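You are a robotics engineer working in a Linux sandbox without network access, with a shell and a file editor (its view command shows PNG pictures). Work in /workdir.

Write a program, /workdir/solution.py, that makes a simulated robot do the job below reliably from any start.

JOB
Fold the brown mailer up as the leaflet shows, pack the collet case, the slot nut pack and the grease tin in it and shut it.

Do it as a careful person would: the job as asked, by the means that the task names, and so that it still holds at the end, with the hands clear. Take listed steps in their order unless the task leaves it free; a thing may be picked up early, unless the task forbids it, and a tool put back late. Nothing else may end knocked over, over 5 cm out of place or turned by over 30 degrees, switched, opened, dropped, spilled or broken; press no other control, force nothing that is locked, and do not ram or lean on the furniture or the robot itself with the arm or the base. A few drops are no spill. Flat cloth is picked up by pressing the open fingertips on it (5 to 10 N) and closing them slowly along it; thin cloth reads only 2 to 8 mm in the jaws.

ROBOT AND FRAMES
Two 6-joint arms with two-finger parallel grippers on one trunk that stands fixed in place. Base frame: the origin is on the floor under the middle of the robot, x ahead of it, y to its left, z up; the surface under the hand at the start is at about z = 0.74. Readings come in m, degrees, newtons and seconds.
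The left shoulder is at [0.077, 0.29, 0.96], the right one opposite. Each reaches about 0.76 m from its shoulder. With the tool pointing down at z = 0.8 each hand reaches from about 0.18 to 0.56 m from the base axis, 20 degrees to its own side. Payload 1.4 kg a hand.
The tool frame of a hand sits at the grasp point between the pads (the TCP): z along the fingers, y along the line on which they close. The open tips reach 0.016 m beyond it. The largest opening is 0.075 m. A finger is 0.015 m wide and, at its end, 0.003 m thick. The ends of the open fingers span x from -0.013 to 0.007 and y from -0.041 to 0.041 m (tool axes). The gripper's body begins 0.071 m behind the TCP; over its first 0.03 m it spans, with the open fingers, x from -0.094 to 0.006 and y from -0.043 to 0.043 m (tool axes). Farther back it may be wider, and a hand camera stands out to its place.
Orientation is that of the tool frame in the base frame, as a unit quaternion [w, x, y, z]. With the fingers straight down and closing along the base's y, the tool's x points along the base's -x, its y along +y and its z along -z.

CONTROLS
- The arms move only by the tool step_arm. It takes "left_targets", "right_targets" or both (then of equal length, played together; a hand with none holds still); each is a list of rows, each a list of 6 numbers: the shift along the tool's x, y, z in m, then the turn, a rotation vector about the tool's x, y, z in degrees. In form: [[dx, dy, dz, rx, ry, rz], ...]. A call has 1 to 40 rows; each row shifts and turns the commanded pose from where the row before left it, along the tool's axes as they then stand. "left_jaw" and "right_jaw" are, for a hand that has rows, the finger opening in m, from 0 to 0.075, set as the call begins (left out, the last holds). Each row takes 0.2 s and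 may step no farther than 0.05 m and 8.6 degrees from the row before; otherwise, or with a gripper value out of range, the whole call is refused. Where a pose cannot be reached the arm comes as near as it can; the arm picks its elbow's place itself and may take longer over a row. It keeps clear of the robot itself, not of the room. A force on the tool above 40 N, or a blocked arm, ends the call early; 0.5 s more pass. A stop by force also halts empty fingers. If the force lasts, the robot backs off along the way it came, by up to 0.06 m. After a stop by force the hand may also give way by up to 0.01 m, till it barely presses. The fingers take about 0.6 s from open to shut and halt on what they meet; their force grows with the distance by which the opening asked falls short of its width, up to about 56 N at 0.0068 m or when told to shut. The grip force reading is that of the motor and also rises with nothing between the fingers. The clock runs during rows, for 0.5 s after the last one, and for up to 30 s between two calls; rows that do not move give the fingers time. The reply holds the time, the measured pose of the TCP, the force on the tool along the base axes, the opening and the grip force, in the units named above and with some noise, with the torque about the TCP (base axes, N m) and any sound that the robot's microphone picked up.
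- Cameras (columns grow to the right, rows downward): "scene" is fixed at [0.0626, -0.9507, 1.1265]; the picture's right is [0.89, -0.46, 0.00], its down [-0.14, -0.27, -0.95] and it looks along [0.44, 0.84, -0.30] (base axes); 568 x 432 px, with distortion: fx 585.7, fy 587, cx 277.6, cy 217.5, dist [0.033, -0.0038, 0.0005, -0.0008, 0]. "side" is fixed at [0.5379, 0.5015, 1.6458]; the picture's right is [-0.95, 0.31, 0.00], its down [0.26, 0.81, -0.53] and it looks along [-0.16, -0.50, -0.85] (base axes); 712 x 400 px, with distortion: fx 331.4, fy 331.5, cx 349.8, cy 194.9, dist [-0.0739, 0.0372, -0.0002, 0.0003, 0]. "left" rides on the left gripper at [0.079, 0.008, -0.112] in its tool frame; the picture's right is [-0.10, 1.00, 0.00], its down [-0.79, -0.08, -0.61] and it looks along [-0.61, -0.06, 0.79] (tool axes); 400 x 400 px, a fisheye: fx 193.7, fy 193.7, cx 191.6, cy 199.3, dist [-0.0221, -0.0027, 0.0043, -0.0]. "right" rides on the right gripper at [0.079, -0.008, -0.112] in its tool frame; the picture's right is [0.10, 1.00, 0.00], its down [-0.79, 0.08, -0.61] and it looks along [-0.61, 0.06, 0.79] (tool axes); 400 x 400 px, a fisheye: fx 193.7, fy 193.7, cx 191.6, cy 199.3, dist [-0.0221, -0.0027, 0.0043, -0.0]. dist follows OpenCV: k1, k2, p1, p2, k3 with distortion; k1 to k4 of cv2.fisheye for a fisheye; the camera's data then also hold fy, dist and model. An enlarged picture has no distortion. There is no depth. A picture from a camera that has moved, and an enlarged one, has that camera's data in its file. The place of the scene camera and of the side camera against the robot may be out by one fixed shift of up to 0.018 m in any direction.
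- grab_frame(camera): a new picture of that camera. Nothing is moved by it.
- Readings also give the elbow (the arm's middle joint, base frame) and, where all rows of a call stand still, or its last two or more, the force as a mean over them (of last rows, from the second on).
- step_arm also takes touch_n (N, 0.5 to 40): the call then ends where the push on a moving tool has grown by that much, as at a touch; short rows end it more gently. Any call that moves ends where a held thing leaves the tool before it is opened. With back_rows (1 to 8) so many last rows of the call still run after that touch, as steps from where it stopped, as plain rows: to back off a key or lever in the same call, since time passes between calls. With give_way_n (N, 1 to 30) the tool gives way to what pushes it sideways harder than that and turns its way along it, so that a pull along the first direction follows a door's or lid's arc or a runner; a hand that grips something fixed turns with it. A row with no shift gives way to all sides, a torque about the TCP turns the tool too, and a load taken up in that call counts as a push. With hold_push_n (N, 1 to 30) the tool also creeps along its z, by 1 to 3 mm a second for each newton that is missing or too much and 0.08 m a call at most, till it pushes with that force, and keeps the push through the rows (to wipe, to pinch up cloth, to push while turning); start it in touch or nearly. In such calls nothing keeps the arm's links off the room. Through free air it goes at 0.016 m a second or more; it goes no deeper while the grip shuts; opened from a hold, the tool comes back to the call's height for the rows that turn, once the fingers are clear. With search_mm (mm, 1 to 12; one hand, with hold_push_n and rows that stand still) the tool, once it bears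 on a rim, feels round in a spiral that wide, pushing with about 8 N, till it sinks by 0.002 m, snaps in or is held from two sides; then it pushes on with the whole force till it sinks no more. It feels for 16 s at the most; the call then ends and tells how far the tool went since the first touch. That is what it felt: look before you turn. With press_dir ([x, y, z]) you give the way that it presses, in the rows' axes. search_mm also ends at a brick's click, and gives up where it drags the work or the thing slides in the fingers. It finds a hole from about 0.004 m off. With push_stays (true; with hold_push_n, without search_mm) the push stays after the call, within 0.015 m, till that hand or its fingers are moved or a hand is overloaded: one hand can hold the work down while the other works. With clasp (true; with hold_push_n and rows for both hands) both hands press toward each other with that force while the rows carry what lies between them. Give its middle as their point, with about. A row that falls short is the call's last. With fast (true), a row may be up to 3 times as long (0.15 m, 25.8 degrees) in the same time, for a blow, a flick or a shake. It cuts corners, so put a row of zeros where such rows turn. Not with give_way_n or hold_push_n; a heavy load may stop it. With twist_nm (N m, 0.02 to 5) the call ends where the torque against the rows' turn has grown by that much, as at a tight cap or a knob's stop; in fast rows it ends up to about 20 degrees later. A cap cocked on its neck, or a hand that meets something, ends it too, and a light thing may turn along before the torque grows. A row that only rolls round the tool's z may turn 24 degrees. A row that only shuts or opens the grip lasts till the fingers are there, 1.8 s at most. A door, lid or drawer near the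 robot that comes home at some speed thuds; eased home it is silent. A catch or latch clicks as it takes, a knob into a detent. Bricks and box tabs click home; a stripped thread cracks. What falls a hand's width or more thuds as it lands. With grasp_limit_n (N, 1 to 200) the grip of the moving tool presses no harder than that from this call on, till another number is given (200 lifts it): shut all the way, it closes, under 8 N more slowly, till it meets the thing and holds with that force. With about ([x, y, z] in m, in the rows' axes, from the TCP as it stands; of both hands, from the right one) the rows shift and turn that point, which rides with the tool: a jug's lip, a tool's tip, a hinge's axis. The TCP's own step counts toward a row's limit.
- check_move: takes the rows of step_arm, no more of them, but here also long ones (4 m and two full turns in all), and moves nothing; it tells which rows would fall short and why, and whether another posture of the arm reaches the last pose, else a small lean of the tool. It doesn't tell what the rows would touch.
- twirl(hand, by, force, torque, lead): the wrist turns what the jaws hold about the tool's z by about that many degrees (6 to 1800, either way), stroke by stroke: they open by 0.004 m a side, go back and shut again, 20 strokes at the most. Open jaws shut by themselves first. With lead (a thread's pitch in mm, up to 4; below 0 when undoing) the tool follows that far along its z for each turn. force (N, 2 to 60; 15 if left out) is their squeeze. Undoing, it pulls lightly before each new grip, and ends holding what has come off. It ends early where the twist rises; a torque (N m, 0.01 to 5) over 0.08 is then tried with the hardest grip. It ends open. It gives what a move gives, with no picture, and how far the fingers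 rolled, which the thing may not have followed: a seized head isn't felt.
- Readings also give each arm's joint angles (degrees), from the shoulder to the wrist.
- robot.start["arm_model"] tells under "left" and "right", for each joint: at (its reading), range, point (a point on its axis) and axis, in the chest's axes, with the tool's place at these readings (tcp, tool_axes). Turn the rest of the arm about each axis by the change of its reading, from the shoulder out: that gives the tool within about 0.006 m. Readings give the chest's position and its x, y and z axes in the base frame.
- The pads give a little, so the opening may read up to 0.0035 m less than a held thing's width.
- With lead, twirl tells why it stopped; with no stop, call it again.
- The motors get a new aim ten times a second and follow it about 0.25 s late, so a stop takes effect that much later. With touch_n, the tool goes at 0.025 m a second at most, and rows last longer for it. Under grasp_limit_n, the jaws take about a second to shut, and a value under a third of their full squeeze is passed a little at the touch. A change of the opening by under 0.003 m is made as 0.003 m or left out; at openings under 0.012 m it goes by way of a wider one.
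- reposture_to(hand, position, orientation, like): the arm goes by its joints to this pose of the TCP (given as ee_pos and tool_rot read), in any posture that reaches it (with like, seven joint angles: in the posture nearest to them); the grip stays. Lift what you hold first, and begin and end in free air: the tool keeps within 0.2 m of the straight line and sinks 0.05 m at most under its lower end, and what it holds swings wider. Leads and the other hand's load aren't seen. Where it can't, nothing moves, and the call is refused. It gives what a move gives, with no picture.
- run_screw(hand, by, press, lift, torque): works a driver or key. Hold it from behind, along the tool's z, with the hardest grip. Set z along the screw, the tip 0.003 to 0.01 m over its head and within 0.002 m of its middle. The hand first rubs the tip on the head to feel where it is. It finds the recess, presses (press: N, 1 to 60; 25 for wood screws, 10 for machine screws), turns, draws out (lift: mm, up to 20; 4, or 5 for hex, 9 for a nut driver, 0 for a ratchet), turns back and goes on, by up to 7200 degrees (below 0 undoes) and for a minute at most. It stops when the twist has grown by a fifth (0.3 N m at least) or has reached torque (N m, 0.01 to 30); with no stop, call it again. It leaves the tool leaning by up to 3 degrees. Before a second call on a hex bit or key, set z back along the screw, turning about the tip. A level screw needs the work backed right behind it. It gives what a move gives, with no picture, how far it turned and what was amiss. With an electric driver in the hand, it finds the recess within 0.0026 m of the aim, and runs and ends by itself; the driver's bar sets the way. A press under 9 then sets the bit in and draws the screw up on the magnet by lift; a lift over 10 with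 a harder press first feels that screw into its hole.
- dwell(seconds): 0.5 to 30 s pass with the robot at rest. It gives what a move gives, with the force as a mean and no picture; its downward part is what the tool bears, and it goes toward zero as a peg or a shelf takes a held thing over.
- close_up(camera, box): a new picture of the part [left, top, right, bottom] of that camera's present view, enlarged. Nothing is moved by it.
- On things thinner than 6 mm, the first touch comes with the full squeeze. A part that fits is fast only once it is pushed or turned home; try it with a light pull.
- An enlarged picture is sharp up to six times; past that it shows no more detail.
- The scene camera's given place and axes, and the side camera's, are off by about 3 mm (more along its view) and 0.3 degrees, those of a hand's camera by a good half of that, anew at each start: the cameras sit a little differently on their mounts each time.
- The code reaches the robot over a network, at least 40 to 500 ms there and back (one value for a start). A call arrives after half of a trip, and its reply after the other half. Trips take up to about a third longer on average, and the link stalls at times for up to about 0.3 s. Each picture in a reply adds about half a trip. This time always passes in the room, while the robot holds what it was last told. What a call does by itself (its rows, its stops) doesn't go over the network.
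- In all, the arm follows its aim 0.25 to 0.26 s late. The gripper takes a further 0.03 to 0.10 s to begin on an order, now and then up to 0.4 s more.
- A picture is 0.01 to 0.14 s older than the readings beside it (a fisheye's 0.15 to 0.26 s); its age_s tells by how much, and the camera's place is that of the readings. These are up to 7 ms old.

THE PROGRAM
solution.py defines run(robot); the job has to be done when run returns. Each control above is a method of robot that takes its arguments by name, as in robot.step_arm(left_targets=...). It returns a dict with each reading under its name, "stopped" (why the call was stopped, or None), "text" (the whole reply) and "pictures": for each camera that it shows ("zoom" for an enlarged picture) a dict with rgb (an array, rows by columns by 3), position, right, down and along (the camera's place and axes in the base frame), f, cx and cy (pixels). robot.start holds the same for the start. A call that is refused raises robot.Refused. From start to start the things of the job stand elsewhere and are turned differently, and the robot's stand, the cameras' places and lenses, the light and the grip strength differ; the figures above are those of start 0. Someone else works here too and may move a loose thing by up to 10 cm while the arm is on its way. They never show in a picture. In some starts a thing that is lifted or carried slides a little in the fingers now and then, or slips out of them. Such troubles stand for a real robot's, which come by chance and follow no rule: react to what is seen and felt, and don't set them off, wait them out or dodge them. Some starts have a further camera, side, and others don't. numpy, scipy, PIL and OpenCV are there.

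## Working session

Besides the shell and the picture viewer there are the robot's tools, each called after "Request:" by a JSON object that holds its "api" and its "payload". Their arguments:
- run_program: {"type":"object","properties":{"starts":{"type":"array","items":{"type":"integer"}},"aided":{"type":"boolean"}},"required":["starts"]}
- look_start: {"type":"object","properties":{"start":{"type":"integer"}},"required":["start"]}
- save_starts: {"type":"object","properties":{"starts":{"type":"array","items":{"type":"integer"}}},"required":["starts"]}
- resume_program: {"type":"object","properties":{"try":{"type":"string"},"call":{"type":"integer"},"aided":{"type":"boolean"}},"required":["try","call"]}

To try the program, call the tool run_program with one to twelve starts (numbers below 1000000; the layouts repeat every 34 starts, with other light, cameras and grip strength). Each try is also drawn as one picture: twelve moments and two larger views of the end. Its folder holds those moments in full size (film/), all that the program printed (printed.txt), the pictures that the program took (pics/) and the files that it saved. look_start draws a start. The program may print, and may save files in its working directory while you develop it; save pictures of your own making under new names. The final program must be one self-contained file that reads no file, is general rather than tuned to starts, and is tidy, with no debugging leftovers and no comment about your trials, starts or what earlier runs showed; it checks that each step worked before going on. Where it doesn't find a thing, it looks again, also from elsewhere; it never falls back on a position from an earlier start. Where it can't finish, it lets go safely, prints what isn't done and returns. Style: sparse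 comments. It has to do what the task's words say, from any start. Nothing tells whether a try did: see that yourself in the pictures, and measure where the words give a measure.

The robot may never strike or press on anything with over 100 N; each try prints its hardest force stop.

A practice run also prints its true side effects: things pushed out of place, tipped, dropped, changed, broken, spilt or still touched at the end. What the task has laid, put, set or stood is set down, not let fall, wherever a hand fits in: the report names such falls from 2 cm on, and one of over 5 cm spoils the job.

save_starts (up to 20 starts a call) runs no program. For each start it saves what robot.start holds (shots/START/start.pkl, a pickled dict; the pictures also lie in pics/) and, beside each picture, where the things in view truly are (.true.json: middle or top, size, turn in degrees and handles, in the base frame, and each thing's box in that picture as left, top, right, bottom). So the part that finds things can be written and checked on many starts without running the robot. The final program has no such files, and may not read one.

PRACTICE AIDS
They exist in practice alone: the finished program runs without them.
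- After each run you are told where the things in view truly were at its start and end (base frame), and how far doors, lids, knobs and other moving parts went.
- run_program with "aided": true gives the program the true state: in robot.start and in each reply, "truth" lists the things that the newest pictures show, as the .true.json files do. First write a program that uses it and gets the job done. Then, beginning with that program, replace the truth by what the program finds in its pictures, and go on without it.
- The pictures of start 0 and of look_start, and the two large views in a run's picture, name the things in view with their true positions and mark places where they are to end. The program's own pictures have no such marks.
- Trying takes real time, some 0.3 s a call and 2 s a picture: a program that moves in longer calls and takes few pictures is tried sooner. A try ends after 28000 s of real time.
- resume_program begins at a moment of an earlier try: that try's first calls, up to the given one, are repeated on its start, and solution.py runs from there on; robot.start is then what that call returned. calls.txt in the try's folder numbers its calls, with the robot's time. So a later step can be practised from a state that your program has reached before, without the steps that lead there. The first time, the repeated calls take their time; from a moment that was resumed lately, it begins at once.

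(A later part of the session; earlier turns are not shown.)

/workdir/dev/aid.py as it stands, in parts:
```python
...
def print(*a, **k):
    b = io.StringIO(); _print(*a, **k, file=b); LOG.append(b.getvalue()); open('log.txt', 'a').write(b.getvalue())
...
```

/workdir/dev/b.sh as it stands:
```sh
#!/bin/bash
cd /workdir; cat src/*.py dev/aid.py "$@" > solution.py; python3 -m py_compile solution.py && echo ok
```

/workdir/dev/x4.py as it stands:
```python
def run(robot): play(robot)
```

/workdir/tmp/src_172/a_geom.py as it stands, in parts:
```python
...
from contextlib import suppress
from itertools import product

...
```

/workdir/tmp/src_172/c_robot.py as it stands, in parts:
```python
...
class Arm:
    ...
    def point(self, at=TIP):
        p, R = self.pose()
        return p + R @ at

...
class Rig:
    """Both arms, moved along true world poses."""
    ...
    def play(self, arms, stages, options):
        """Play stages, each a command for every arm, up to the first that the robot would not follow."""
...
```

```bash
cd /workdir; for s in 447 473; do grep -B4 -A6 "raising the front wall: stopped" runs/171_start$s/log.txt | cut -c1-190; echo; done
```

```text
[166] shut at [-107  -81   15] F [ 2 -1  0] w2.1 | 385,35 y-91.5 t0 feL=37
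[168] over at [-114  -40   12] F [ 2  3 -5] w2.3 | 388,35 y-91.9 t0 front=139 feL=-5 feR=-10 beR=1
[171] back at [-115  -52   18] F [ 2 -2  3] w2.1 | 388,35 y-91.9 t0 front=86 feL=-2 feR=-1
  [173] stopped: stopped in row 1 (right hand): the force on the tool passed its limit at 40 N (the readings are from after the
raising the front wall: stopped in row 1 (right hand): the force on the tool passed its limit at 40 N (the readings are from after the stop); the commanded pose is now the measured one
[191] seen [383.4  37.5 -91.4] err [-4.6  2.5  0.6] 
== saved f at call 191 t=239
[199] hold -45 162 12 at [-50 159  -3] F [  0   1 -13] w0.0 | 388,35 y-91.9 t0 wingR=1
[207] prised 15 r40/44 at [-120  161   10] F [6 1 2] w75.0 | 388,35 y-91.9 t0 wingL=15
[209] prised 23 r39/44 at [-118  161   16] F [7 0 1] w75.0 | 388,35 y-91.9 t0 wingL=23
[211] prised 34 r40/44 at [-115  161   22] F [ 6  0 -2] w75.0 | 388,35 y-91.9 t0 wingL=34

[250] shut at [-108  -82   15] F [1 0 0] w2.2 | 392,37 y-89.5 t0 feL=36
[252] over at [-115  -40   12] F [ 2  4 -3] w2.2 | 396,38 y-91.0 t0 front=139 feL=-6 feR=-10 beR=1
[255] back at [-116  -52   17] F [ 2 -2  2] w2.2 | 396,38 y-90.8 t0 front=86 feL=-2 feR=-1
  [257] stopped: stopped in row 1 (right hand): the force on the tool passed its limit at 40 N (the readings are from after the
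raising the front wall: stopped in row 1 (right hand): the force on the tool passed its limit at 40 N (the readings are from after the stop); the commanded pose is now the measured one
[275] seen [385.6  40.5 -89.9] err [-9.4  2.5  0.7] 
== saved f at call 275 t=320
[285] hold -45 162 12 at [-49 160  -2] F [ -1   1 -14] w0.0 | 395,38 y-90.5 t0 wingR=1
[293] prised 15 r39/44 at [-120  164   10] F [ 5 -1  2] w75.0 | 395,38 y-90.6 t0 wingL=12
[295] prised 26 r40/44 at [-117  164   18] F [ 6 -1  1] w75.0 | 395,38 y-90.6 t0 wingL=23
[297] prised 40 r40/44 at [-113  163   26] F [ 6  0 -1] w75.0 | 395,38 y-90.6 t0 wingL=37
```

```bash
cd /workdir; sed -i 's/^from itertools import product/from functools import partial\nfrom itertools import product/' src/a_geom.py; grep -n "def raise_front\|def fold_front" -A32 src/g_fold.py | head -80; grep -n "    def lines" -B2 -A50 src/c_robot.py
```

```text
126:    def raise_front(self):
127-        """Take the front wall by its left ear and roll it up."""
128-        rig, (L, R), front = self.rig, self.arms, max(self.angles['front'], 0)
129-        start, stages = partway(FRONT_ROLL, front * (front > 6))
130-        self.hold(R, -30, 15, lean(185, 38, 185), 14)
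131-        if front + self.angles['front earL'] < 20:
132-            self.prise(L, (-140, -75), 50, 0, 3, 40, 55, 4.5)
133-        self.pinch(self.ear_fork(*start), front)
134-        rig.move(L, *(self.ear_fork(*stage) for stage in stages), speed=50)
135-        tell(self, 'over', L)
136-        self.still_pinched(L)
137-        rig.wait(16)
138-        rig.move(L, self.ear_fork(110, 0, 58, 0, 2), self.ear_fork(86, 0, 58, 0, 2), speed=50)
139-        tell(self, 'back', L)
140-        rig.grip(L, 8)
141-        rig.grip(L, 30)
142-        self.shift(L, (-35, 0, 55))
143-        self.shift(R, UP * 45, rest=0)
144-        tell(self, 'out')
145-
146-    def raise_back(self):
147-        """Take the lid by its left wing and roll it up, and the back wall with it."""
148-        rig, (L, R), back = self.rig, self.arms, max(self.angles['back'], 0)
149-        start, stages = partway(BACK_ROLL, back * (back > 6))
150-        if back < 10:
151-            self.hold(R, -45, 162, lean(232, 36, -80), 12)
152-            if self.angles['wingL'] < 20:
153-                self.prise(L, (-125.8, 168), 44, 0, 22, 40)
154-            self.pinch(self.wing_fork(*BACK_ROLL[0]), 0)
155-            self.shift(R, UP * 80, rest=0)
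156-        self.hold(R, -50, 0, lean(188, 45, 195), 14, 70)
157-        if back >= 10:
158-            self.pinch(self.wing_fork(back, self.angles['lid'], *start[2:4]), back)
--
415:    def fold_front(self):
416-        self.attempt('raising the front wall', self.raise_front, {'front': (82, 12), 'front earL': (0, 10)},
417-                     lambda: self.stand(70, 'front'), 7)
418-
419-    def fold_back(self):
420-        def step():
421-            self.square_up(self.stations[0])
422-            self.raise_back()
423-
424-        self.attempt('raising the back wall', step, {'back': (81, 12), 'lid': (0, 6), 'wingL': (0, 10)},
425-                     lambda: self.stand(70, 'back'), 7)
426-
427-    def fold_ears(self):
428-        def ear(arm, wall):
429-            return f'{wall} ear{END[arm.side]}'
430-
431-        def unfolded(arm):
432-            return [wall for wall in ('back', 'front') if not self.stand(least - 4 * (wall == 'front'), ear(arm, wall))]
433-
434-        def step(arm):
435-            self.square_up(self.stations[1])
436-            self.hold_base(self.other(arm))
437-            for wall in unfolded(arm):
438-                self.fold_ear(arm, wall)
439-            self.leave_base(self.other(arm))
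440-
441-        for least in (75, 75, 70, 65):
442-            for arm in self.arms:
443-                expected = {'back': (74, 6), 'front': (77, 6), **{ear(arm, wall): (82, 10) for wall in unfolded(arm)}}
444-                self.keep_upright(66)
445-                self.attempt('folding the ears in', lambda: step(arm), expected, lambda: not unfolded(arm), 1, needed=False)
446-            self.keep_upright(79)
447-            if not any(map(unfolded, self.arms)):
184-                raise Trouble(f'the {arm.name} hand is not where it was sent')
185-
186:    def lines(self, paths, speed=100, jaws=None, rest=1):
187-        """Straight lines through each arm's waypoints, in step, at `speed` mm a second."""
188-        rows = {arm: [] for arm in paths}
189-        last = {arm: (*arm.pose(arm.goal), arm.push) for arm in paths}
190-        for goals in zip(*paths.values()):
191-            legs, n = {}, 1
192-            for arm, goal in zip(paths, goals):
193-                p0, R0, push0 = last[arm]
194-                start, turn = p0 + R0 @ goal.at, rotvec(R0.T @ goal.R)
195-                legs[arm], last[arm] = (goal, start, R0, turn, push0), (*goal.tool(), goal.push)
196-                n = max(n, 1 + int(max(np.linalg.norm(goal.place - start) / (speed * .2),
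197-                                       np.linalg.norm(turn) / min(6, 2 + speed / 25),
198-                                       np.linalg.norm(goal.push - push0) / (.8 + .25 * np.linalg.norm(push0)))))
199-            for arm, (goal, start, R0, turn, push0) in legs.items():
200-                for s in np.arange(1, n + 1) / n:
201-                    R = R0 @ rot(turn * s)
202-                    q = arm.solve(start + (goal.place - start) * s - R @ goal.at, R)
203-                    if leeway(q) < -11:
204-                        for moved in paths:
205-                            moved.stand_at(moved.sent)
206-                        raise Trouble(f'the {arm.name} arm cannot reach')
207-                    rows[arm].append(arm.row(in_range(arm.side, q, goal.at), goal.at, push0 + (goal.push - push0) * s))
208-        self.send({arm: seq + seq[-1:] * rest for arm, seq in rows.items()}, jaws)
209-
210-    def move(self, arm, *waypoints, jaw=None, **options):
211-        self.lines({arm: waypoints}, jaws=None if jaw is None else {arm: jaw}, **options)
212-
213-    def swing(self, goals, jaws=None, rest=1):
214-        """Joint-wise move through free air to one pose for each arm."""
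215-        def rows(arm):
216-            q0, (p, R) = arm.goal, goals[arm].tool()
217-            q1 = np.clip(arm.solve(p, R), LOW + 1.5, HIGH - 1.5)
218-            n = 1 + int(max(abs(q1 - q0).max() / 7, np.linalg.norm(p - arm.pose(q0)[0]) / 35))
219-            way = [arm.row(q0 + (q1 - q0) * s) for s in np.arange(1, n + 1) / n]
220-            return way + way[-1:] * rest
221-
222-        self.send({arm: rows(arm) for arm in goals}, jaws)
223-        for arm in goals:
224-            if arm.adrift and np.linalg.norm(arm.force) < 15:
225-                self.resync(arm)
226-                self.send({arm: rows(arm)})
227-
228-    def resync(self, arm):
229-        """After a stop the robot's command is only roughly known: set it outright, in free air."""
230-        p, R = arm.shown
231-        x, y, z, w = Rotation.from_matrix(R).as_quat()
232-        with suppress(Trouble):
233-            reply = self.call('reposture_to', hand=arm.name, position=((p + TABLE + UP * 8) / 1000).tolist(),
234-                              orientation=[w, x, y, z], like=np.insert(arm.q, 2, 0).tolist())
235-            arm.reset()
236-            if not reply['stopped']:
```

```bash
cd /workdir; grep "saved a" runs/171_start447/log.txt runs/171_start473/log.txt; grep -n "def grip" -A12 src/c_robot.py; grep -n "def wait" -A6 src/c_robot.py; cat > dev/x7.py <<'E'
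def run(robot):
    global _print
    p = _print; _print = lambda *a, **k: p(*a, **k) if 'file' in k else None
    c0 = Rig.call
    def c(self, control, **k):
        r = c0(self, control, **k)
        if control in ('step_arm', 'dwell'):
            print(self.n, control[:4], [len(v) for v in k.values() if isinstance(v, list)], *(f'{a.name[0]} F{a.force.round().astype(int)} p{a.point().round(1)}' for a in self.arms), r['stopped'])
        return r
    Rig.call = c
    play(robot, 'f', '171_start447', 'a')
E
dev/b.sh dev/x7.py
```

```text
runs/171_start447/log.txt:== saved a at call 140 t=158
runs/171_start473/log.txt:== saved a at call 222 t=237
251:    def grip(self, arm, jaw, rows=4):
252-        self.send({arm: [arm.sent] * rows}, {arm: jaw})
253-
254-    def wait(self, seconds):
255-        self.call('dwell', seconds=seconds)
254:    def wait(self, seconds):
255-        self.call('dwell', seconds=seconds)
ok
```

Request:
{"api": "resume_program", "payload": {"try": "171_start447", "call": 140, "aided": true}}

```text
start 447: the program ran to its end; ended at 243 s after 63 calls; force stops 0; side effects: none; picture: runs/174_start447/film.png
truly, at the start (base frame, m): brown mailer middle [0.312, 0.102, 0.741], turned -85.0 degrees; collet case middle [0.511, -0.063, 0.75], turned 64.0 degrees; brown mailer inside top [0.316, 0.103, 0.743], turned -85.0 degrees; slot nut pack middle [0.349, -0.186, 0.751], turned -162.0 degrees; grease tin middle [0.267, 0.401, 0.749], turned 10.0 degrees; brown mailer left wall top middle [0.299, 0.251, 0.741], turned to 0.0 degrees (shut 90.0, open 0.0); brown mailer left outer wall middle [0.302, 0.222, 0.741], turned to -0.0 degrees (shut 90.0, open 0.0); brown mailer left inner wall middle [0.297, 0.281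, 0.741], turned to 0.0 degrees (shut 90.0, open 0.0); brown mailer right front ear middle [0.243, -0.018, 0.741], turned to -0.0 degrees (shut 90.0, open 0.0); brown mailer right inner wall middle [0.327, -0.076, 0.741], turned to 0.0 degrees (shut 90.0, open 0.0); brown mailer right wall top middle [0.325, -0.047, 0.741], turned to 0.0 degrees (shut 90.0, open 0.0); brown mailer right outer wall middle [0.322, -0.017, 0.741], turned to -0.0 degrees (shut 90.0, open 0.0); brown mailer left back ear middle [0.381, 0.222, 0.741], turned to 0.0 degrees (shut 90.0, open 0.0); brown mailer left front ear middle [0.223, 0.208, 0.741], turned to -0.0 degrees (shut 90.0, open 0.0); brown mailer right back ear middle [0.4, -0.004, 0.741], turned to 0.0 degrees (shut 90.0, open 0.0); brown mailer left lid wing middle [0.463, 0.217, 0.741], turned to 0.0 degrees (shut 90.0, open 0.0)
truly, at the end (base frame, m): brown mailer middle [0.388, 0.034, 0.742], turned -92.0 degrees; collet case middle [0.297, -0.393, 0.75], turned 69.0 degrees; brown mailer inside top [0.392, 0.034, 0.743], turned -92.0 degrees; slot nut pack middle [0.26, -0.269, 0.751], turned -111.0 degrees; grease tin middle [0.267, 0.401, 0.749], turned 10.0 degrees; brown mailer right inner wall middle [0.382, -0.145, 0.743], turned to -0.1 degrees (shut 90.0, open 0.0); brown mailer left inner wall middle [0.395, 0.213, 0.742], turned to -0.1 degrees (shut 90.0, open 0.0); brown mailer right wall top middle [0.383, -0.116, 0.742], turned to 0.1 degrees (shut 90.0, open 0.0); brown mailer right back ear middle [0.463, -0.083, 0.742], turned to 1.3 degrees (shut 90.0, open 0.0); brown mailer left wall top middle [0.394, 0.184, 0.742], turned to 0.0 degrees (shut 90.0, open 0.0); brown mailer left back ear middle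 [0.472, 0.144, 0.742], turned to 0.1 degrees (shut 90.0, open 0.0); brown mailer right outer wall middle [0.384, -0.086, 0.742], turned to 0.7 degrees (shut 90.0, open 0.0); brown mailer left outer wall middle [0.393, 0.154, 0.742], turned to 0.1 degrees (shut 90.0, open 0.0); brown mailer right front ear middle [0.327, -0.077, 0.766], turned to -1.2 degrees (shut 90.0, open 0.0); brown mailer left front ear middle [0.336, 0.149, 0.767], turned to 2.3 degrees (shut 90.0, open 0.0); leaflet middle [0.552, -0.366, 0.873], turned -93.0 degrees
truly, parts that move: brown mailer left wall top turns from 90 (shut) to 0 (open) degrees: 0 at the start, -0.4 to 0.1 on the way, 0 at the end; brown mailer left outer wall turns from 90 (shut) to 0 (open) degrees: -0 at the start, -0 to 1.6 on the way, 0.1 at the end; brown mailer left inner wall turns from 90 (shut) to 0 (open) degrees: 0 at the start, -0.4 to 0 on the way, -0.1 at the end; brown mailer right front ear turns from 90 (shut) to 0 (open) degrees: -0 at the start, -9.5 to 0.1 on the way, -1.2 at the end; brown mailer right inner wall turns from 90 (shut) to 0 (open) degrees: 0 at the start, -0.5 to 0 on the way, -0.1 at the end; brown mailer right wall top turns from 90 (shut) to 0 (open) degrees: 0 at the start, -0.7 to 0.1 on the way, 0.1 at the end; brown mailer right outer wall turns from 90 (shut) to 0 (open) degrees: -0 at the start, -0 to 0.8 on the way, 0.7 at the end; brown mailer left back ear turns from 90 (shut) to 0 (open) degrees: 0 at the start, 0 to 0.1 on the way, 0.1 at the end
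```

```bash
cd /workdir; tail -42 runs/174_start447/log.txt | cut -c1-170
```

```text
142 step [3, 3] l F[-2 -1 -1] p[450.5 240.7 188.7] r F[-1  0  0] p[ 450.6 -169.1  194. ] None
145 step [3] l F[1 0 0] p[450.4 242.1 187.2] r F[-1  0  0] p[ 450.8 -169.   194.1] None
148 step [3] l F[2 0 0] p[450.4 242.1 187.2] r F[0 0 1] p[ 451.9 -167.2  193.6] None
[150] seen [380.5  37.7 -90.9] err [-4.5  2.7  0.6] 
152 step [15] l F[ 1 -1  1] p[450.4 242.3 187.3] r F[ 0 -2  0] p[395.3  12.   47.3] None
154 step [2] l F[1 1 0] p[450.3 242.3 187.3] r F[ 0 -1  1] p[395.2  12.6  16.2] None
156 step [16] l F[2 0 0] p[450.3 242.4 187.3] r F[-2 -1 14] p[393.6   9.1   1.6] None
[156] hold -30 15 14 at [-33  13  -2] F [  1   1 -14] w0.0 | 385,35 y-91.4 t0 
158 step [8] l F[ 1  0 -1] p[312.7 156.9  39.9] r F[ 0 -1 14] p[393.6   9.1   1.6] None
160 step [2] l F[0 1 1] p[313.1 154.1  13.8] r F[-1 -1 15] p[393.6   9.1   1.6] None
162 step [13] l F[-1  5  1] p[311.  138.3   3.6] r F[ 0 -3 15] p[393.7   9.1   1.6] None
164 step [5] l F[-1  4  0] p[310.8 134.7  24.4] r F[ 0 -2 15] p[393.7   9.1   1.6] None
[164] prised 24 r47/50 at [-133  -77   19] F [4 1 0] w75.0 | 385,35 y-91.5 t0 feL=24
166 step [3] l F[-2  4  1] p[310.6 127.7  36. ] r F[ 0 -2 16] p[393.7   9.1   1.6] None
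[166] prised 40 r47/50 at [-126  -77   31] F [ 4  2 -1] w75.0 | 385,35 y-91.5 t0 feL=40
168 step [10] l F[ 0 -1 -1] p[313.4 165.5  48.3] r F[-1 -2 15] p[393.7   9.    1.6] None
[168] let go | 385,35 y-91.5 t0 feL=16
170 step [9] l F[-1  0  0] p[301.1 184.4  42.9] r F[-1 -1 15] p[393.7   9.    1.6] None
172 step [4] l F[0 0 1] p[303.  184.3  18.1] r F[-1 -2 16] p[393.7   9.    1.6] None
174 step [2] l F[ 0  0 -1] p[307.3 185.5  18.3] r F[-1 -2 16] p[393.7   9.    1.6] None
176 step [2] l F[0 0 0] p[303.  184.7  19.1] r F[-2 -3 15] p[393.7   9.    1.6] None
178 step [2] l F[ 0  1 -1] p[303.  184.3  18.7] r F[-1 -1 15] p[393.7   9.    1.6] None
180 step [7] l F[ 1  1 -2] p[302.2 145.   18. ] r F[-1 -2 15] p[393.7   9.    1.6] None
182 step [4] l F[0 1 0] p[301.8 147.2  15. ] r F[-1 -1 15] p[393.7   9.    1.6] None
[182] shut at [-108  -80   15] F [1 0 0] w2.1 | 385,35 y-91.5 t0 feL=37
184 step [38] l F[-4  0  3] p[342.7 152.4  11.8] r F[ 0  0 13] p[396.7   8.1   1.3] None
[184] over at [-114  -40   12] F [ 0  4 -3] w2.1 | 388,34 y-92.2 t0 front=139 feL=-5 feR=-9 beR=1
185 dwel [] l F[-3  1  4] p[343.1 152.6  11.8] r F[ 0 -1 15] p[396.8   8.2   1.2] None
187 step [16] l F[ 4  0 -4] p[331.1 153.7  17.7] r F[-2 -2 17] p[396.8   8.2   1.8] None
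[187] back at [-115  -51   18] F [ 1 -3  4] w2.1 | 389,34 y-92.2 t1 front=86 feL=-2 feR=-1
189 step [4] l F[0 0 0] p[331.6 154.4  17.1] r F[ 0  0 13] p[396.7   7.8   1.4] None
191 step [4] l F[0 0 0] p[331.6 154.5  17.1] r F[ 0 -1 14] p[396.7   7.8   1.3] None
193 step [2] l F[ 1  1 -1] p[327.6 152.2  18.2] r F[ 0  0 15] p[396.7   7.8   1.3] None
195 step [5] l F[ 0  0 -1] p[327.6 183.4  74.4] r F[-1 -2 15] p[396.7   7.8   1.3] None
197 step [4] l F[ 0 -1  0] p[327.7 183.4  74.5] r F[ 0 -1  4] p[398.3  10.8   5.1] None
199 step [3] l F[ 0 -1  0] p[327.8 183.4  74.6] r F[ 0  1 -1] p[396.8   9.8  50.1] None
[199] out | 388,34 y-92.2 t0 front=83 feL=2
201 step [22, 22] l F[-2 -1 -1] p[451.  241.6 192.3] r F[0 0 0] p[ 448.4 -164.5  190. ] None
[203] seen [384.2  35.7 -91.5] err [-3.8  1.7  0.7] 
== saved f at call 203 t=242
```

```bash
cd /workdir; dev/b.sh dev/x4.py
```

```text
ok
```

Request:
{"api": "run_program", "payload": {"starts": [488,489,490,491,492,493,494,495,496,497,498,499], "aided": true}}

```text
start 488: the program ran to its end; ended at 882 s after 761 calls; force stops 0; side effects: none; picture: runs/175_start488/film.png
truly, at the start (base frame, m): brown mailer middle [0.456, 0.07, 0.741], turned -55.0 degrees; collet case middle [0.56, -0.201, 0.75], turned 151.0 degrees; brown mailer inside top [0.459, 0.073, 0.743], turned -55.0 degrees; slot nut pack middle [0.517, -0.304, 0.751], turned -126.0 degrees; grease tin middle [0.515, 0.345, 0.749], turned -48.0 degrees; brown mailer left front ear middle [0.326, 0.117, 0.741], turned to -0.0 degrees (shut 90.0, open 0.0); brown mailer left outer wall middle [0.387, 0.168, 0.741], turned to -0.0 degrees (shut 90.0, open 0.0); brown mailer left wall top middle [0.37, 0.193, 0.741], turned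 to 0.0 degrees (shut 90.0, open 0.0); brown mailer left inner wall middle [0.353, 0.217, 0.741], turned to 0.0 degrees (shut 90.0, open 0.0); brown mailer front wall middle [0.391, 0.024, 0.741], turned to 0.0 degrees (shut 90.0, open 0.0); brown mailer left back ear middle [0.455, 0.209, 0.741], turned to 0.0 degrees (shut 90.0, open 0.0); brown mailer back wall middle [0.522, 0.117, 0.741], turned to -0.0 degrees (shut 90.0, open 0.0); brown mailer right front ear middle [0.457, -0.068, 0.741], turned to -0.0 degrees (shut 90.0, open 0.0); brown mailer right outer wall middle [0.525, -0.028, 0.741], turned to -0.0 degrees (shut 90.0, open 0.0); brown mailer left lid wing middle [0.529, 0.246, 0.741], turned to 0.0 degrees (shut 90.0, open 0.0); brown mailer lid middle [0.586, 0.162, 0.741], turned to -0.0 degrees (shut 90.0, open 0.0)
truly, at the end (base frame, m): brown mailer middle [0.4, 0.027, 0.741], turned -87.0 degrees; collet case middle [0.402, -0.027, 0.753], turned -177.0 degrees; brown mailer inside top [0.404, 0.027, 0.743], turned -87.0 degrees; slot nut pack middle [0.392, 0.082, 0.754], turned -175.0 degrees; grease tin middle [0.389, 0.027, 0.752], turned -46.0 degrees; brown mailer left wall top middle [0.396, 0.117, 0.794], turned to 93.6 degrees (shut 90.0, open 0.0); brown mailer left front ear middle [0.365, 0.116, 0.767], turned to 89.5 degrees (shut 90.0, open 0.0); brown mailer left outer wall middle [0.395, 0.121, 0.768], turned to 89.5 degrees (shut 90.0, open 0.0); brown mailer left lid wing middle [0.396, 0.11, 0.773], turned to 88.7 degrees (shut 90.0, open 0.0); brown mailer left inner wall middle [0.396, 0.113, 0.768], turned to 85.6 degrees (shut 90.0, open 0.0); brown mailer left back ear middle [0.425, 0.119, 0.766], turned to 89.5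 degrees (shut 90.0, open 0.0); brown mailer right wall top middle [0.405, -0.063, 0.794], turned to 93.4 degrees (shut 90.0, open 0.0); brown mailer right front ear middle [0.374, -0.064, 0.767], turned to 89.5 degrees (shut 90.0, open 0.0); brown mailer right outer wall middle [0.405, -0.066, 0.768], turned to 89.5 degrees (shut 90.0, open 0.0); brown mailer right inner wall middle [0.405, -0.059, 0.768], turned to 85.8 degrees (shut 90.0, open 0.0); brown mailer right lid wing middle [0.405, -0.055, 0.773], turned to 88.7 degrees (shut 90.0, open 0.0)
truly, parts that move: brown mailer left front ear turns from 90 (shut) to 0 (open) degrees: -0 at the start, -5.6 to 143.5 on the way, 89.5 at the end; brown mailer left outer wall turns from 90 (shut) to 0 (open) degrees: -0 at the start, -2.9 to 90.7 on the way, 89.5 at the end; brown mailer left wall top turns from 90 (shut) to 0 (open) degrees: 0 at the start, -0.1 to 98.7 on the way, 93.6 at the end; brown mailer left inner wall turns from 90 (shut) to 0 (open) degrees: 0 at the start, 0 to 99.8 on the way, 85.6 at the end; brown mailer front wall turns from 90 (shut) to 0 (open) degrees: 0 at the start, 0 to 139.6 on the way, 89.1 at the end; brown mailer left back ear turns from 90 (shut) to 0 (open) degrees: 0 at the start, -4.7 to 136.2 on the way, 89.5 at the end; brown mailer back wall turns from 90 (shut) to 0 (open) degrees: -0 at the start, -0 to 91.5 on the way, 91.4 at the end; brown mailer right front ear turns from 90 (shut) to 0 (open) degrees: -0 at the start, -10.3 to 143.1 on the way, 89.5 at the end
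[749] off | 400,27 y-86.9 t0 
[753] seen [397.   26.  -87.2] err [-3.  -1.  -0.3] lid=91/83 topL=94/80 innerL=86/99 topR=93/80 innerR=86/99
== saved z at call 753 t=875

start 489: the program ran to its end; ended at 1154 s after 933 calls; force stops 0; side effects: none; picture: runs/175_start489/film.png
truly, at the start (base frame, m): brown mailer middle [0.42, 0.181, 0.741], turned -179.0 degrees; collet case middle [0.329, -0.203, 0.75], turned 24.0 degrees; brown mailer inside top [0.42, 0.177, 0.743], turned -179.0 degrees; slot nut pack middle [0.561, -0.13, 0.751], turned 49.0 degrees; grease tin middle [0.274, 0.359, 0.749], turned -20.0 degrees; brown mailer right front ear middle [0.306, 0.259, 0.741], turned to -0.0 degrees (shut 90.0, open 0.0); brown mailer right outer wall middle [0.3, 0.179, 0.741], turned to -0.0 degrees (shut 90.0, open 0.0); brown mailer right lid wing middle [0.321, 0.019, 0.741], turned to 0.0 degrees (shut 90.0, open 0.0); brown mailer right wall top middle [0.27, 0.179, 0.741], turned to 0.0 degrees (shut 90.0, open 0.0); brown mailer right inner wall middle [0.241, 0.179, 0.741], turned to 0.0 degrees (shut 90.0, open 0.0); brown mailer front wall middle [0.419, 0.261, 0.741], turned to 0.0 degrees (shut 90.0, open 0.0); brown mailer right back ear middle [0.308, 0.1, 0.741], turned to 0.0 degrees (shut 90.0, open 0.0); brown mailer tuck flap middle [0.424, -0.054, 0.741], turned to -0.0 degrees (shut 90.0, open 0.0); brown mailer back wall middle [0.421, 0.1, 0.741], turned to -0.0 degrees (shut 90.0, open 0.0); brown mailer lid middle [0.423, 0.022, 0.741], turned to -0.0 degrees (shut 90.0, open 0.0); brown mailer left front ear middle [0.533, 0.262, 0.741], turned to -0.0 degrees (shut 90.0, open 0.0)
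truly, at the end (base frame, m): brown mailer middle [0.403, 0.012, 0.741], turned -91.0 degrees; collet case middle [0.398, -0.04, 0.753], turned -1.0 degrees; brown mailer inside top [0.407, 0.012, 0.743], turned -91.0 degrees; slot nut pack middle [0.394, 0.071, 0.754], turned -8.0 degrees; grease tin middle [0.396, 0.017, 0.752], turned -14.0 degrees; brown mailer left wall top middle [0.404, 0.102, 0.794], turned to 93.6 degrees (shut 90.0, open 0.0); brown mailer left front ear middle [0.373, 0.102, 0.767], turned to 89.5 degrees (shut 90.0, open 0.0); brown mailer left outer wall middle [0.404, 0.105, 0.768], turned to 89.5 degrees (shut 90.0, open 0.0); brown mailer left lid wing middle [0.404, 0.094, 0.773], turned to 88.7 degrees (shut 90.0, open 0.0); brown mailer left inner wall middle [0.404, 0.098, 0.768], turned to 85.7 degrees (shut 90.0, open 0.0); brown mailer left back ear middle [0.434, 0.102, 0.766], turned to 89.5 degrees (shut 90.0, open 0.0); brown mailer right wall top middle [0.402, -0.078, 0.794], turned to 93.5 degrees (shut 90.0, open 0.0); leaflet middle [0.593, -0.408, 0.873], turned -89.0 degrees; brown mailer right front ear middle [0.371, -0.078, 0.767], turned to 89.5 degrees (shut 90.0, open 0.0); brown mailer right outer wall middle [0.402, -0.082, 0.768], turned to 89.5 degrees (shut 90.0, open 0.0); brown mailer right inner wall middle [0.402, -0.075, 0.768], turned to 85.7 degrees (shut 90.0, open 0.0)
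truly, parts that move: brown mailer right front ear turns from 90 (shut) to 0 (open) degrees: -0 at the start, -9.1 to 141.8 on the way, 89.5 at the end; brown mailer right outer wall turns from 90 (shut) to 0 (open) degrees: -0 at the start, -0.2 to 90.7 on the way, 89.5 at the end; brown mailer right lid wing turns from 90 (shut) to 0 (open) degrees: 0 at the start, -0.3 to 90.3 on the way, 88.7 at the end; brown mailer right wall top turns from 90 (shut) to 0 (open) degrees: 0 at the start, -0.3 to 95 on the way, 93.5 at the end; brown mailer right inner wall turns from 90 (shut) to 0 (open) degrees: 0 at the start, -0.2 to 112.7 on the way, 85.7 at the end; brown mailer front wall turns from 90 (shut) to 0 (open) degrees: 0 at the start, 0 to 139.1 on the way, 89.2 at the end; brown mailer right back ear turns from 90 (shut) to 0 (open) degrees: 0 at the start, -1.2 to 131.8 on the way, 89.5 at the end; brown mailer tuck flap turns from 90 (shut) to 0 (open) degrees: -0 at the start, -0 to 135.7 on the way, 88.2 at the end
[921] off | 403,12 y-90.6 t0 
[925] seen [401.3  23.  -88.4] err [-1.7 11.   2.3] lid=91/83 outerL=90/85 topL=94/77 innerL=86/100 topR=94/79 innerR=86/100
== saved z at call 925 t=1146

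start 490: the program ran to its end; ended at 905 s after 799 calls; force stops 0; side effects: none; picture: runs/175_start490/film.png
truly, at the start (base frame, m): brown mailer middle [0.471, 0.086, 0.741], turned -106.0 degrees; collet case middle [0.407, -0.242, 0.75], turned 123.0 degrees; brown mailer inside top [0.474, 0.085, 0.743], turned -106.0 degrees; slot nut pack middle [0.565, -0.134, 0.751], turned -53.0 degrees; grease tin middle [0.515, 0.403, 0.749], turned 63.0 degrees; brown mailer left front ear middle [0.426, 0.217, 0.741], turned to -0.0 degrees (shut 90.0, open 0.0); brown mailer front wall middle [0.393, 0.108, 0.741], turned to 0.0 degrees (shut 90.0, open 0.0); brown mailer left outer wall middle [0.504, 0.201, 0.741], turned to -0.0 degrees (shut 90.0, open 0.0); brown mailer left wall top middle [0.512, 0.23, 0.741], turned to 0.0 degrees (shut 90.0, open 0.0); brown mailer left inner wall middle [0.52, 0.258, 0.741], turned to 0.0 degrees (shut 90.0, open 0.0); brown mailer right front ear middle [0.363, -0.002, 0.741], turned to -0.0 degrees (shut 90.0, open 0.0); brown mailer left back ear middle [0.578, 0.173, 0.741], turned to 0.0 degrees (shut 90.0, open 0.0); brown mailer back wall middle [0.548, 0.064, 0.741], turned to -0.0 degrees (shut 90.0, open 0.0); brown mailer right outer wall middle [0.438, -0.03, 0.741], turned to -0.0 degrees (shut 90.0, open 0.0); brown mailer right inner wall middle [0.421, -0.087, 0.741], turned to 0.0 degrees (shut 90.0, open 0.0); brown mailer right wall top middle [0.429, -0.058, 0.741], turned to 0.0 degrees (shut 90.0, open 0.0)
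truly, at the end (base frame, m): brown mailer middle [0.399, 0.022, 0.741], turned -88.0 degrees; collet case middle [0.398, -0.03, 0.753], turned -177.0 degrees; brown mailer inside top [0.403, 0.022, 0.743], turned -88.0 degrees; slot nut pack middle [0.392, 0.076, 0.754], turned 0.0 degrees; grease tin middle [0.386, 0.023, 0.752], turned 66.0 degrees; brown mailer left wall top middle [0.395, 0.112, 0.794], turned to 93.4 degrees (shut 90.0, open 0.0); brown mailer left front ear middle [0.365, 0.111, 0.767], turned to 89.5 degrees (shut 90.0, open 0.0); brown mailer left outer wall middle [0.395, 0.116, 0.768], turned to 89.5 degrees (shut 90.0, open 0.0); brown mailer left lid wing middle [0.396, 0.105, 0.773], turned to 88.7 degrees (shut 90.0, open 0.0); brown mailer left inner wall middle [0.396, 0.109, 0.768], turned to 85.8 degrees (shut 90.0, open 0.0); brown mailer left back ear middle [0.425, 0.113, 0.766], turned to 89.5 degrees (shut 90.0, open 0.0); brown mailer right wall top middle [0.402, -0.068, 0.794], turned to 93.5 degrees (shut 90.0, open 0.0); brown mailer right front ear middle [0.371, -0.069, 0.767], turned to 89.5 degrees (shut 90.0, open 0.0); brown mailer right outer wall middle [0.402, -0.071, 0.768], turned to 89.5 degrees (shut 90.0, open 0.0); brown mailer right inner wall middle [0.402, -0.064, 0.768], turned to 85.7 degrees (shut 90.0, open 0.0); brown mailer right lid wing middle [0.401, -0.06, 0.773], turned to 88.7 degrees (shut 90.0, open 0.0)
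truly, parts that move: brown mailer left front ear turns from 90 (shut) to 0 (open) degrees: -0 at the start, -5.5 to 143.5 on the way, 89.5 at the end; brown mailer front wall turns from 90 (shut) to 0 (open) degrees: 0 at the start, 0 to 139.4 on the way, 89.1 at the end; brown mailer left outer wall turns from 90 (shut) to 0 (open) degrees: -0 at the start, -3.7 to 90.7 on the way, 89.5 at the end; brown mailer left wall top turns from 90 (shut) to 0 (open) degrees: 0 at the start, -0.4 to 95 on the way, 93.4 at the end; brown mailer left inner wall turns from 90 (shut) to 0 (open) degrees: 0 at the start, -0.3 to 103.4 on the way, 85.8 at the end; brown mailer right front ear turns from 90 (shut) to 0 (open) degrees: -0 at the start, -9.8 to 143.3 on the way, 89.5 at the end; brown mailer left back ear turns from 90 (shut) to 0 (open) degrees: 0 at the start, -4.3 to 134 on the way, 89.5 at the end; brown mailer back wall turns from 90 (shut) to 0 (open) degrees: -0 at the start, -0 to 91.5 on the way, 91.4 at the end
[787] off | 399,22 y-87.6 t0 
[791] seen [394.6  29.9 -86.5] err [-4.4  7.9  1.3] lid=91/83 topL=93/80 innerL=86/99 topR=94/79 innerR=86/100
== saved z at call 791 t=898

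start 491: the program ran to its end; ended at 904 s after 819 calls; force stops 0; side effects: none; picture: runs/175_start491/film.png
truly, at the start (base frame, m): brown mailer middle [0.421, -0.093, 0.741], turned 23.0 degrees; collet case middle [0.416, -0.319, 0.75], turned 101.0 degrees; brown mailer inside top [0.419, -0.089, 0.743], turned 23.0 degrees; slot nut pack middle [0.337, -0.385, 0.751], turned 91.0 degrees; grease tin middle [0.332, 0.259, 0.749], turned 2.0 degrees; brown mailer left lid wing middle [0.265, 0.016, 0.741], turned to 0.0 degrees (shut 90.0, open 0.0); brown mailer lid middle [0.359, 0.054, 0.741], turned to -0.0 degrees (shut 90.0, open 0.0); brown mailer left back ear middle [0.286, -0.064, 0.741], turned to 0.0 degrees (shut 90.0, open 0.0); brown mailer tuck flap middle [0.33, 0.123, 0.741], turned to -0.0 degrees (shut 90.0, open 0.0); brown mailer back wall middle [0.39, -0.019, 0.741], turned to -0.0 degrees (shut 90.0, open 0.0); brown mailer left front ear middle [0.347, -0.21, 0.741], turned to -0.0 degrees (shut 90.0, open 0.0); brown mailer left outer wall middle [0.31, -0.139, 0.741], turned to -0.0 degrees (shut 90.0, open 0.0); brown mailer left wall top middle [0.283, -0.151, 0.741], turned to -0.0 degrees (shut 90.0, open 0.0); brown mailer right lid wing middle [0.452, 0.094, 0.741], turned to 0.0 degrees (shut 90.0, open 0.0); brown mailer left inner wall middle [0.256, -0.162, 0.741], turned to -0.0 degrees (shut 90.0, open 0.0); brown mailer front wall middle [0.452, -0.167, 0.741], turned to 0.0 degrees (shut 90.0, open 0.0)
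truly, at the end (base frame, m): brown mailer middle [0.406, 0.044, 0.741], turned -86.0 degrees; collet case middle [0.408, -0.006, 0.753], turned -175.0 degrees; brown mailer inside top [0.41, 0.045, 0.743], turned -86.0 degrees; slot nut pack middle [0.399, 0.102, 0.754], turned 178.0 degrees; grease tin middle [0.391, 0.048, 0.752], turned 13.0 degrees; brown mailer left wall top middle [0.4, 0.134, 0.794], turned to 93.4 degrees (shut 90.0, open 0.0); brown mailer left front ear middle [0.37, 0.132, 0.767], turned to 89.5 degrees (shut 90.0, open 0.0); brown mailer left outer wall middle [0.4, 0.138, 0.768], turned to 89.5 degrees (shut 90.0, open 0.0); brown mailer left lid wing middle [0.401, 0.126, 0.773], turned to 88.7 degrees (shut 90.0, open 0.0); brown mailer left inner wall middle [0.401, 0.13, 0.768], turned to 85.8 degrees (shut 90.0, open 0.0); brown mailer left back ear middle [0.43, 0.136, 0.766], turned to 89.5 degrees (shut 90.0, open 0.0); brown mailer right wall top middle [0.412, -0.046, 0.794], turned to 93.4 degrees (shut 90.0, open 0.0); brown mailer right front ear middle [0.381, -0.048, 0.767], turned to 89.5 degrees (shut 90.0, open 0.0); brown mailer right outer wall middle [0.412, -0.049, 0.768], turned to 89.5 degrees (shut 90.0, open 0.0); brown mailer right inner wall middle [0.412, -0.042, 0.768], turned to 85.9 degrees (shut 90.0, open 0.0); brown mailer right lid wing middle [0.412, -0.038, 0.773], turned to 88.7 degrees (shut 90.0, open 0.0)
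truly, parts that move: brown mailer left lid wing turns from 90 (shut) to 0 (open) degrees: 0 at the start, -5.9 to 93.4 on the way, 88.7 at the end; brown mailer lid turns from 90 (shut) to 0 (open) degrees: -0 at the start, -1.8 to 91.1 on the way, 91.1 at the end; brown mailer left back ear turns from 90 (shut) to 0 (open) degrees: 0 at the start, -4.9 to 131.7 on the way, 89.5 at the end; brown mailer tuck flap turns from 90 (shut) to 0 (open) degrees: -0 at the start, -0 to 134.7 on the way, 88.4 at the end; brown mailer back wall turns from 90 (shut) to 0 (open) degrees: -0 at the start, -0 to 91.5 on the way, 91.4 at the end; brown mailer left front ear turns from 90 (shut) to 0 (open) degrees: -0 at the start, -5.8 to 139.6 on the way, 89.5 at the end; brown mailer left outer wall turns from 90 (shut) to 0 (open) degrees: -0 at the start, -0.6 to 90.5 on the way, 89.5 at the end; brown mailer left wall top turns from 90 (shut) to 0 (open) degrees: -0 at the start, -0.2 to 95 on the way, 93.4 at the end
[807] off | 406,44 y-86.3 t0 
[811] seen [396.9  35.8 -88. ] err [-9.1 -8.2 -1.7] lid=91/83 topL=93/80 innerL=86/99 topR=93/79 innerR=86/100
== saved z at call 811 t=898

start 492: the program ran to its end; ended at 990 s after 872 calls; force stops 0; side effects: none; picture: runs/175_start492/film.png
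truly, at the start (base frame, m): brown mailer middle [0.466, 0.046, 0.741], turned -156.0 degrees; collet case middle [0.487, -0.252, 0.75], turned -88.0 degrees; brown mailer inside top [0.468, 0.043, 0.743], turned -156.0 degrees; slot nut pack middle [0.407, -0.246, 0.751], turned 85.0 degrees; grease tin middle [0.347, 0.173, 0.749], turned 97.0 degrees; brown mailer right front ear middle [0.33, 0.073, 0.741], turned to -0.0 degrees (shut 90.0, open 0.0); brown mailer front wall middle [0.434, 0.12, 0.741], turned to 0.0 degrees (shut 90.0, open 0.0); brown mailer right outer wall middle [0.356, -0.002, 0.741], turned to -0.0 degrees (shut 90.0, open 0.0); brown mailer right wall top middle [0.329, -0.014, 0.741], turned to 0.0 degrees (shut 90.0, open 0.0); brown mailer right inner wall middle [0.302, -0.026, 0.741], turned to 0.0 degrees (shut 90.0, open 0.0); brown mailer right back ear middle [0.395, -0.072, 0.741], turned to 0.0 degrees (shut 90.0, open 0.0); brown mailer right lid wing middle [0.439, -0.141, 0.741], turned to 0.0 degrees (shut 90.0, open 0.0); brown mailer left front ear middle [0.538, 0.165, 0.741], turned to -0.0 degrees (shut 90.0, open 0.0); brown mailer back wall middle [0.499, -0.027, 0.741], turned to -0.0 degrees (shut 90.0, open 0.0); brown mailer left outer wall middle [0.576, 0.095, 0.741], turned to -0.0 degrees (shut 90.0, open 0.0); brown mailer lid middle [0.531, -0.099, 0.741], turned to -0.0 degrees (shut 90.0, open 0.0)
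truly, at the end (base frame, m): brown mailer middle [0.404, 0.03, 0.741], turned -88.0 degrees; collet case middle [0.406, -0.023, 0.753], turned -178.0 degrees; brown mailer inside top [0.408, 0.03, 0.743], turned -88.0 degrees; slot nut pack middle [0.395, 0.083, 0.754], turned 1.0 degrees; grease tin middle [0.393, 0.031, 0.752], turned 104.0 degrees; brown mailer left wall top middle [0.401, 0.12, 0.794], turned to 93.5 degrees (shut 90.0, open 0.0); brown mailer left front ear middle [0.37, 0.119, 0.767], turned to 89.5 degrees (shut 90.0, open 0.0); brown mailer left outer wall middle [0.401, 0.124, 0.768], turned to 89.5 degrees (shut 90.0, open 0.0); brown mailer left lid wing middle [0.401, 0.113, 0.773], turned to 88.7 degrees (shut 90.0, open 0.0); brown mailer left inner wall middle [0.401, 0.117, 0.768], turned to 85.8 degrees (shut 90.0, open 0.0); brown mailer left back ear middle [0.431, 0.121, 0.766], turned to 89.5 degrees (shut 90.0, open 0.0); brown mailer right wall top middle [0.407, -0.06, 0.794], turned to 93.6 degrees (shut 90.0, open 0.0); brown mailer right front ear middle [0.376, -0.061, 0.767], turned to 89.5 degrees (shut 90.0, open 0.0); brown mailer right outer wall middle [0.407, -0.063, 0.768], turned to 89.5 degrees (shut 90.0, open 0.0); brown mailer right inner wall middle [0.407, -0.056, 0.768], turned to 85.6 degrees (shut 90.0, open 0.0); brown mailer right lid wing middle [0.407, -0.052, 0.773], turned to 88.7 degrees (shut 90.0, open 0.0)
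truly, parts that move: brown mailer right front ear turns from 90 (shut) to 0 (open) degrees: -0 at the start, -9.7 to 142.7 on the way, 89.5 at the end; brown mailer front wall turns from 90 (shut) to 0 (open) degrees: 0 at the start, 0 to 139.3 on the way, 89.1 at the end; brown mailer right outer wall turns from 90 (shut) to 0 (open) degrees: -0 at the start, -0.2 to 90.5 on the way, 89.5 at the end; brown mailer right wall top turns from 90 (shut) to 0 (open) degrees: 0 at the start, 0 to 95 on the way, 93.6 at the end; brown mailer right inner wall turns from 90 (shut) to 0 (open) degrees: 0 at the start, 0 to 109.9 on the way, 85.6 at the end; brown mailer right back ear turns from 90 (shut) to 0 (open) degrees: 0 at the start, -0.9 to 134.4 on the way, 89.5 at the end; brown mailer right lid wing turns from 90 (shut) to 0 (open) degrees: 0 at the start, 0 to 91.8 on the way, 88.7 at the end; brown mailer left front ear turns from 90 (shut) to 0 (open) degrees: -0 at the start, -4.9 to 141.5 on the way, 89.5 at the end
[864] fit 0.009 | 404,30 y-88.2 t0 
[864] seen [397.6  34.7 -87.9] err [-6.4  4.7  0.3] lid=91/83 topL=94/79 innerL=86/100 topR=94/80 innerR=86/99
== saved z at call 864 t=983

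start 493: the program ran to its end; ended at 1188 s after 808 calls; force stops 0; side effects: none; picture: runs/175_start493/film.png
truly, at the start (base frame, m): brown mailer middle [0.412, 0.118, 0.741], turned -18.0 degrees; collet case middle [0.312, -0.294, 0.75], turned -72.0 degrees; brown mailer inside top [0.414, 0.122, 0.743], turned -18.0 degrees; slot nut pack middle [0.395, -0.338, 0.751], turned -36.0 degrees; grease tin middle [0.286, 0.376, 0.749], turned -42.0 degrees; brown mailer left front ear middle [0.28, 0.078, 0.741], turned to -0.0 degrees (shut 90.0, open 0.0); brown mailer left wall top middle [0.27, 0.164, 0.741], turned to 0.0 degrees (shut 90.0, open 0.0); brown mailer left outer wall middle [0.298, 0.155, 0.741], turned to -0.0 degrees (shut 90.0, open 0.0); brown mailer left inner wall middle [0.242, 0.173, 0.741], turned to 0.0 degrees (shut 90.0, open 0.0); brown mailer front wall middle [0.388, 0.042, 0.741], turned to 0.0 degrees (shut 90.0, open 0.0); brown mailer left back ear middle [0.329, 0.228, 0.741], turned to 0.0 degrees (shut 90.0, open 0.0); brown mailer back wall middle [0.437, 0.195, 0.741], turned to -0.0 degrees (shut 90.0, open 0.0); brown mailer left lid wing middle [0.366, 0.302, 0.741], turned to 0.0 degrees (shut 90.0, open 0.0); brown mailer right front ear middle [0.496, 0.008, 0.741], turned to -0.0 degrees (shut 90.0, open 0.0); brown mailer lid middle [0.462, 0.27, 0.741], turned to -0.0 degrees (shut 90.0, open 0.0); brown mailer right outer wall middle [0.526, 0.081, 0.741], turned to -0.0 degrees (shut 90.0, open 0.0)
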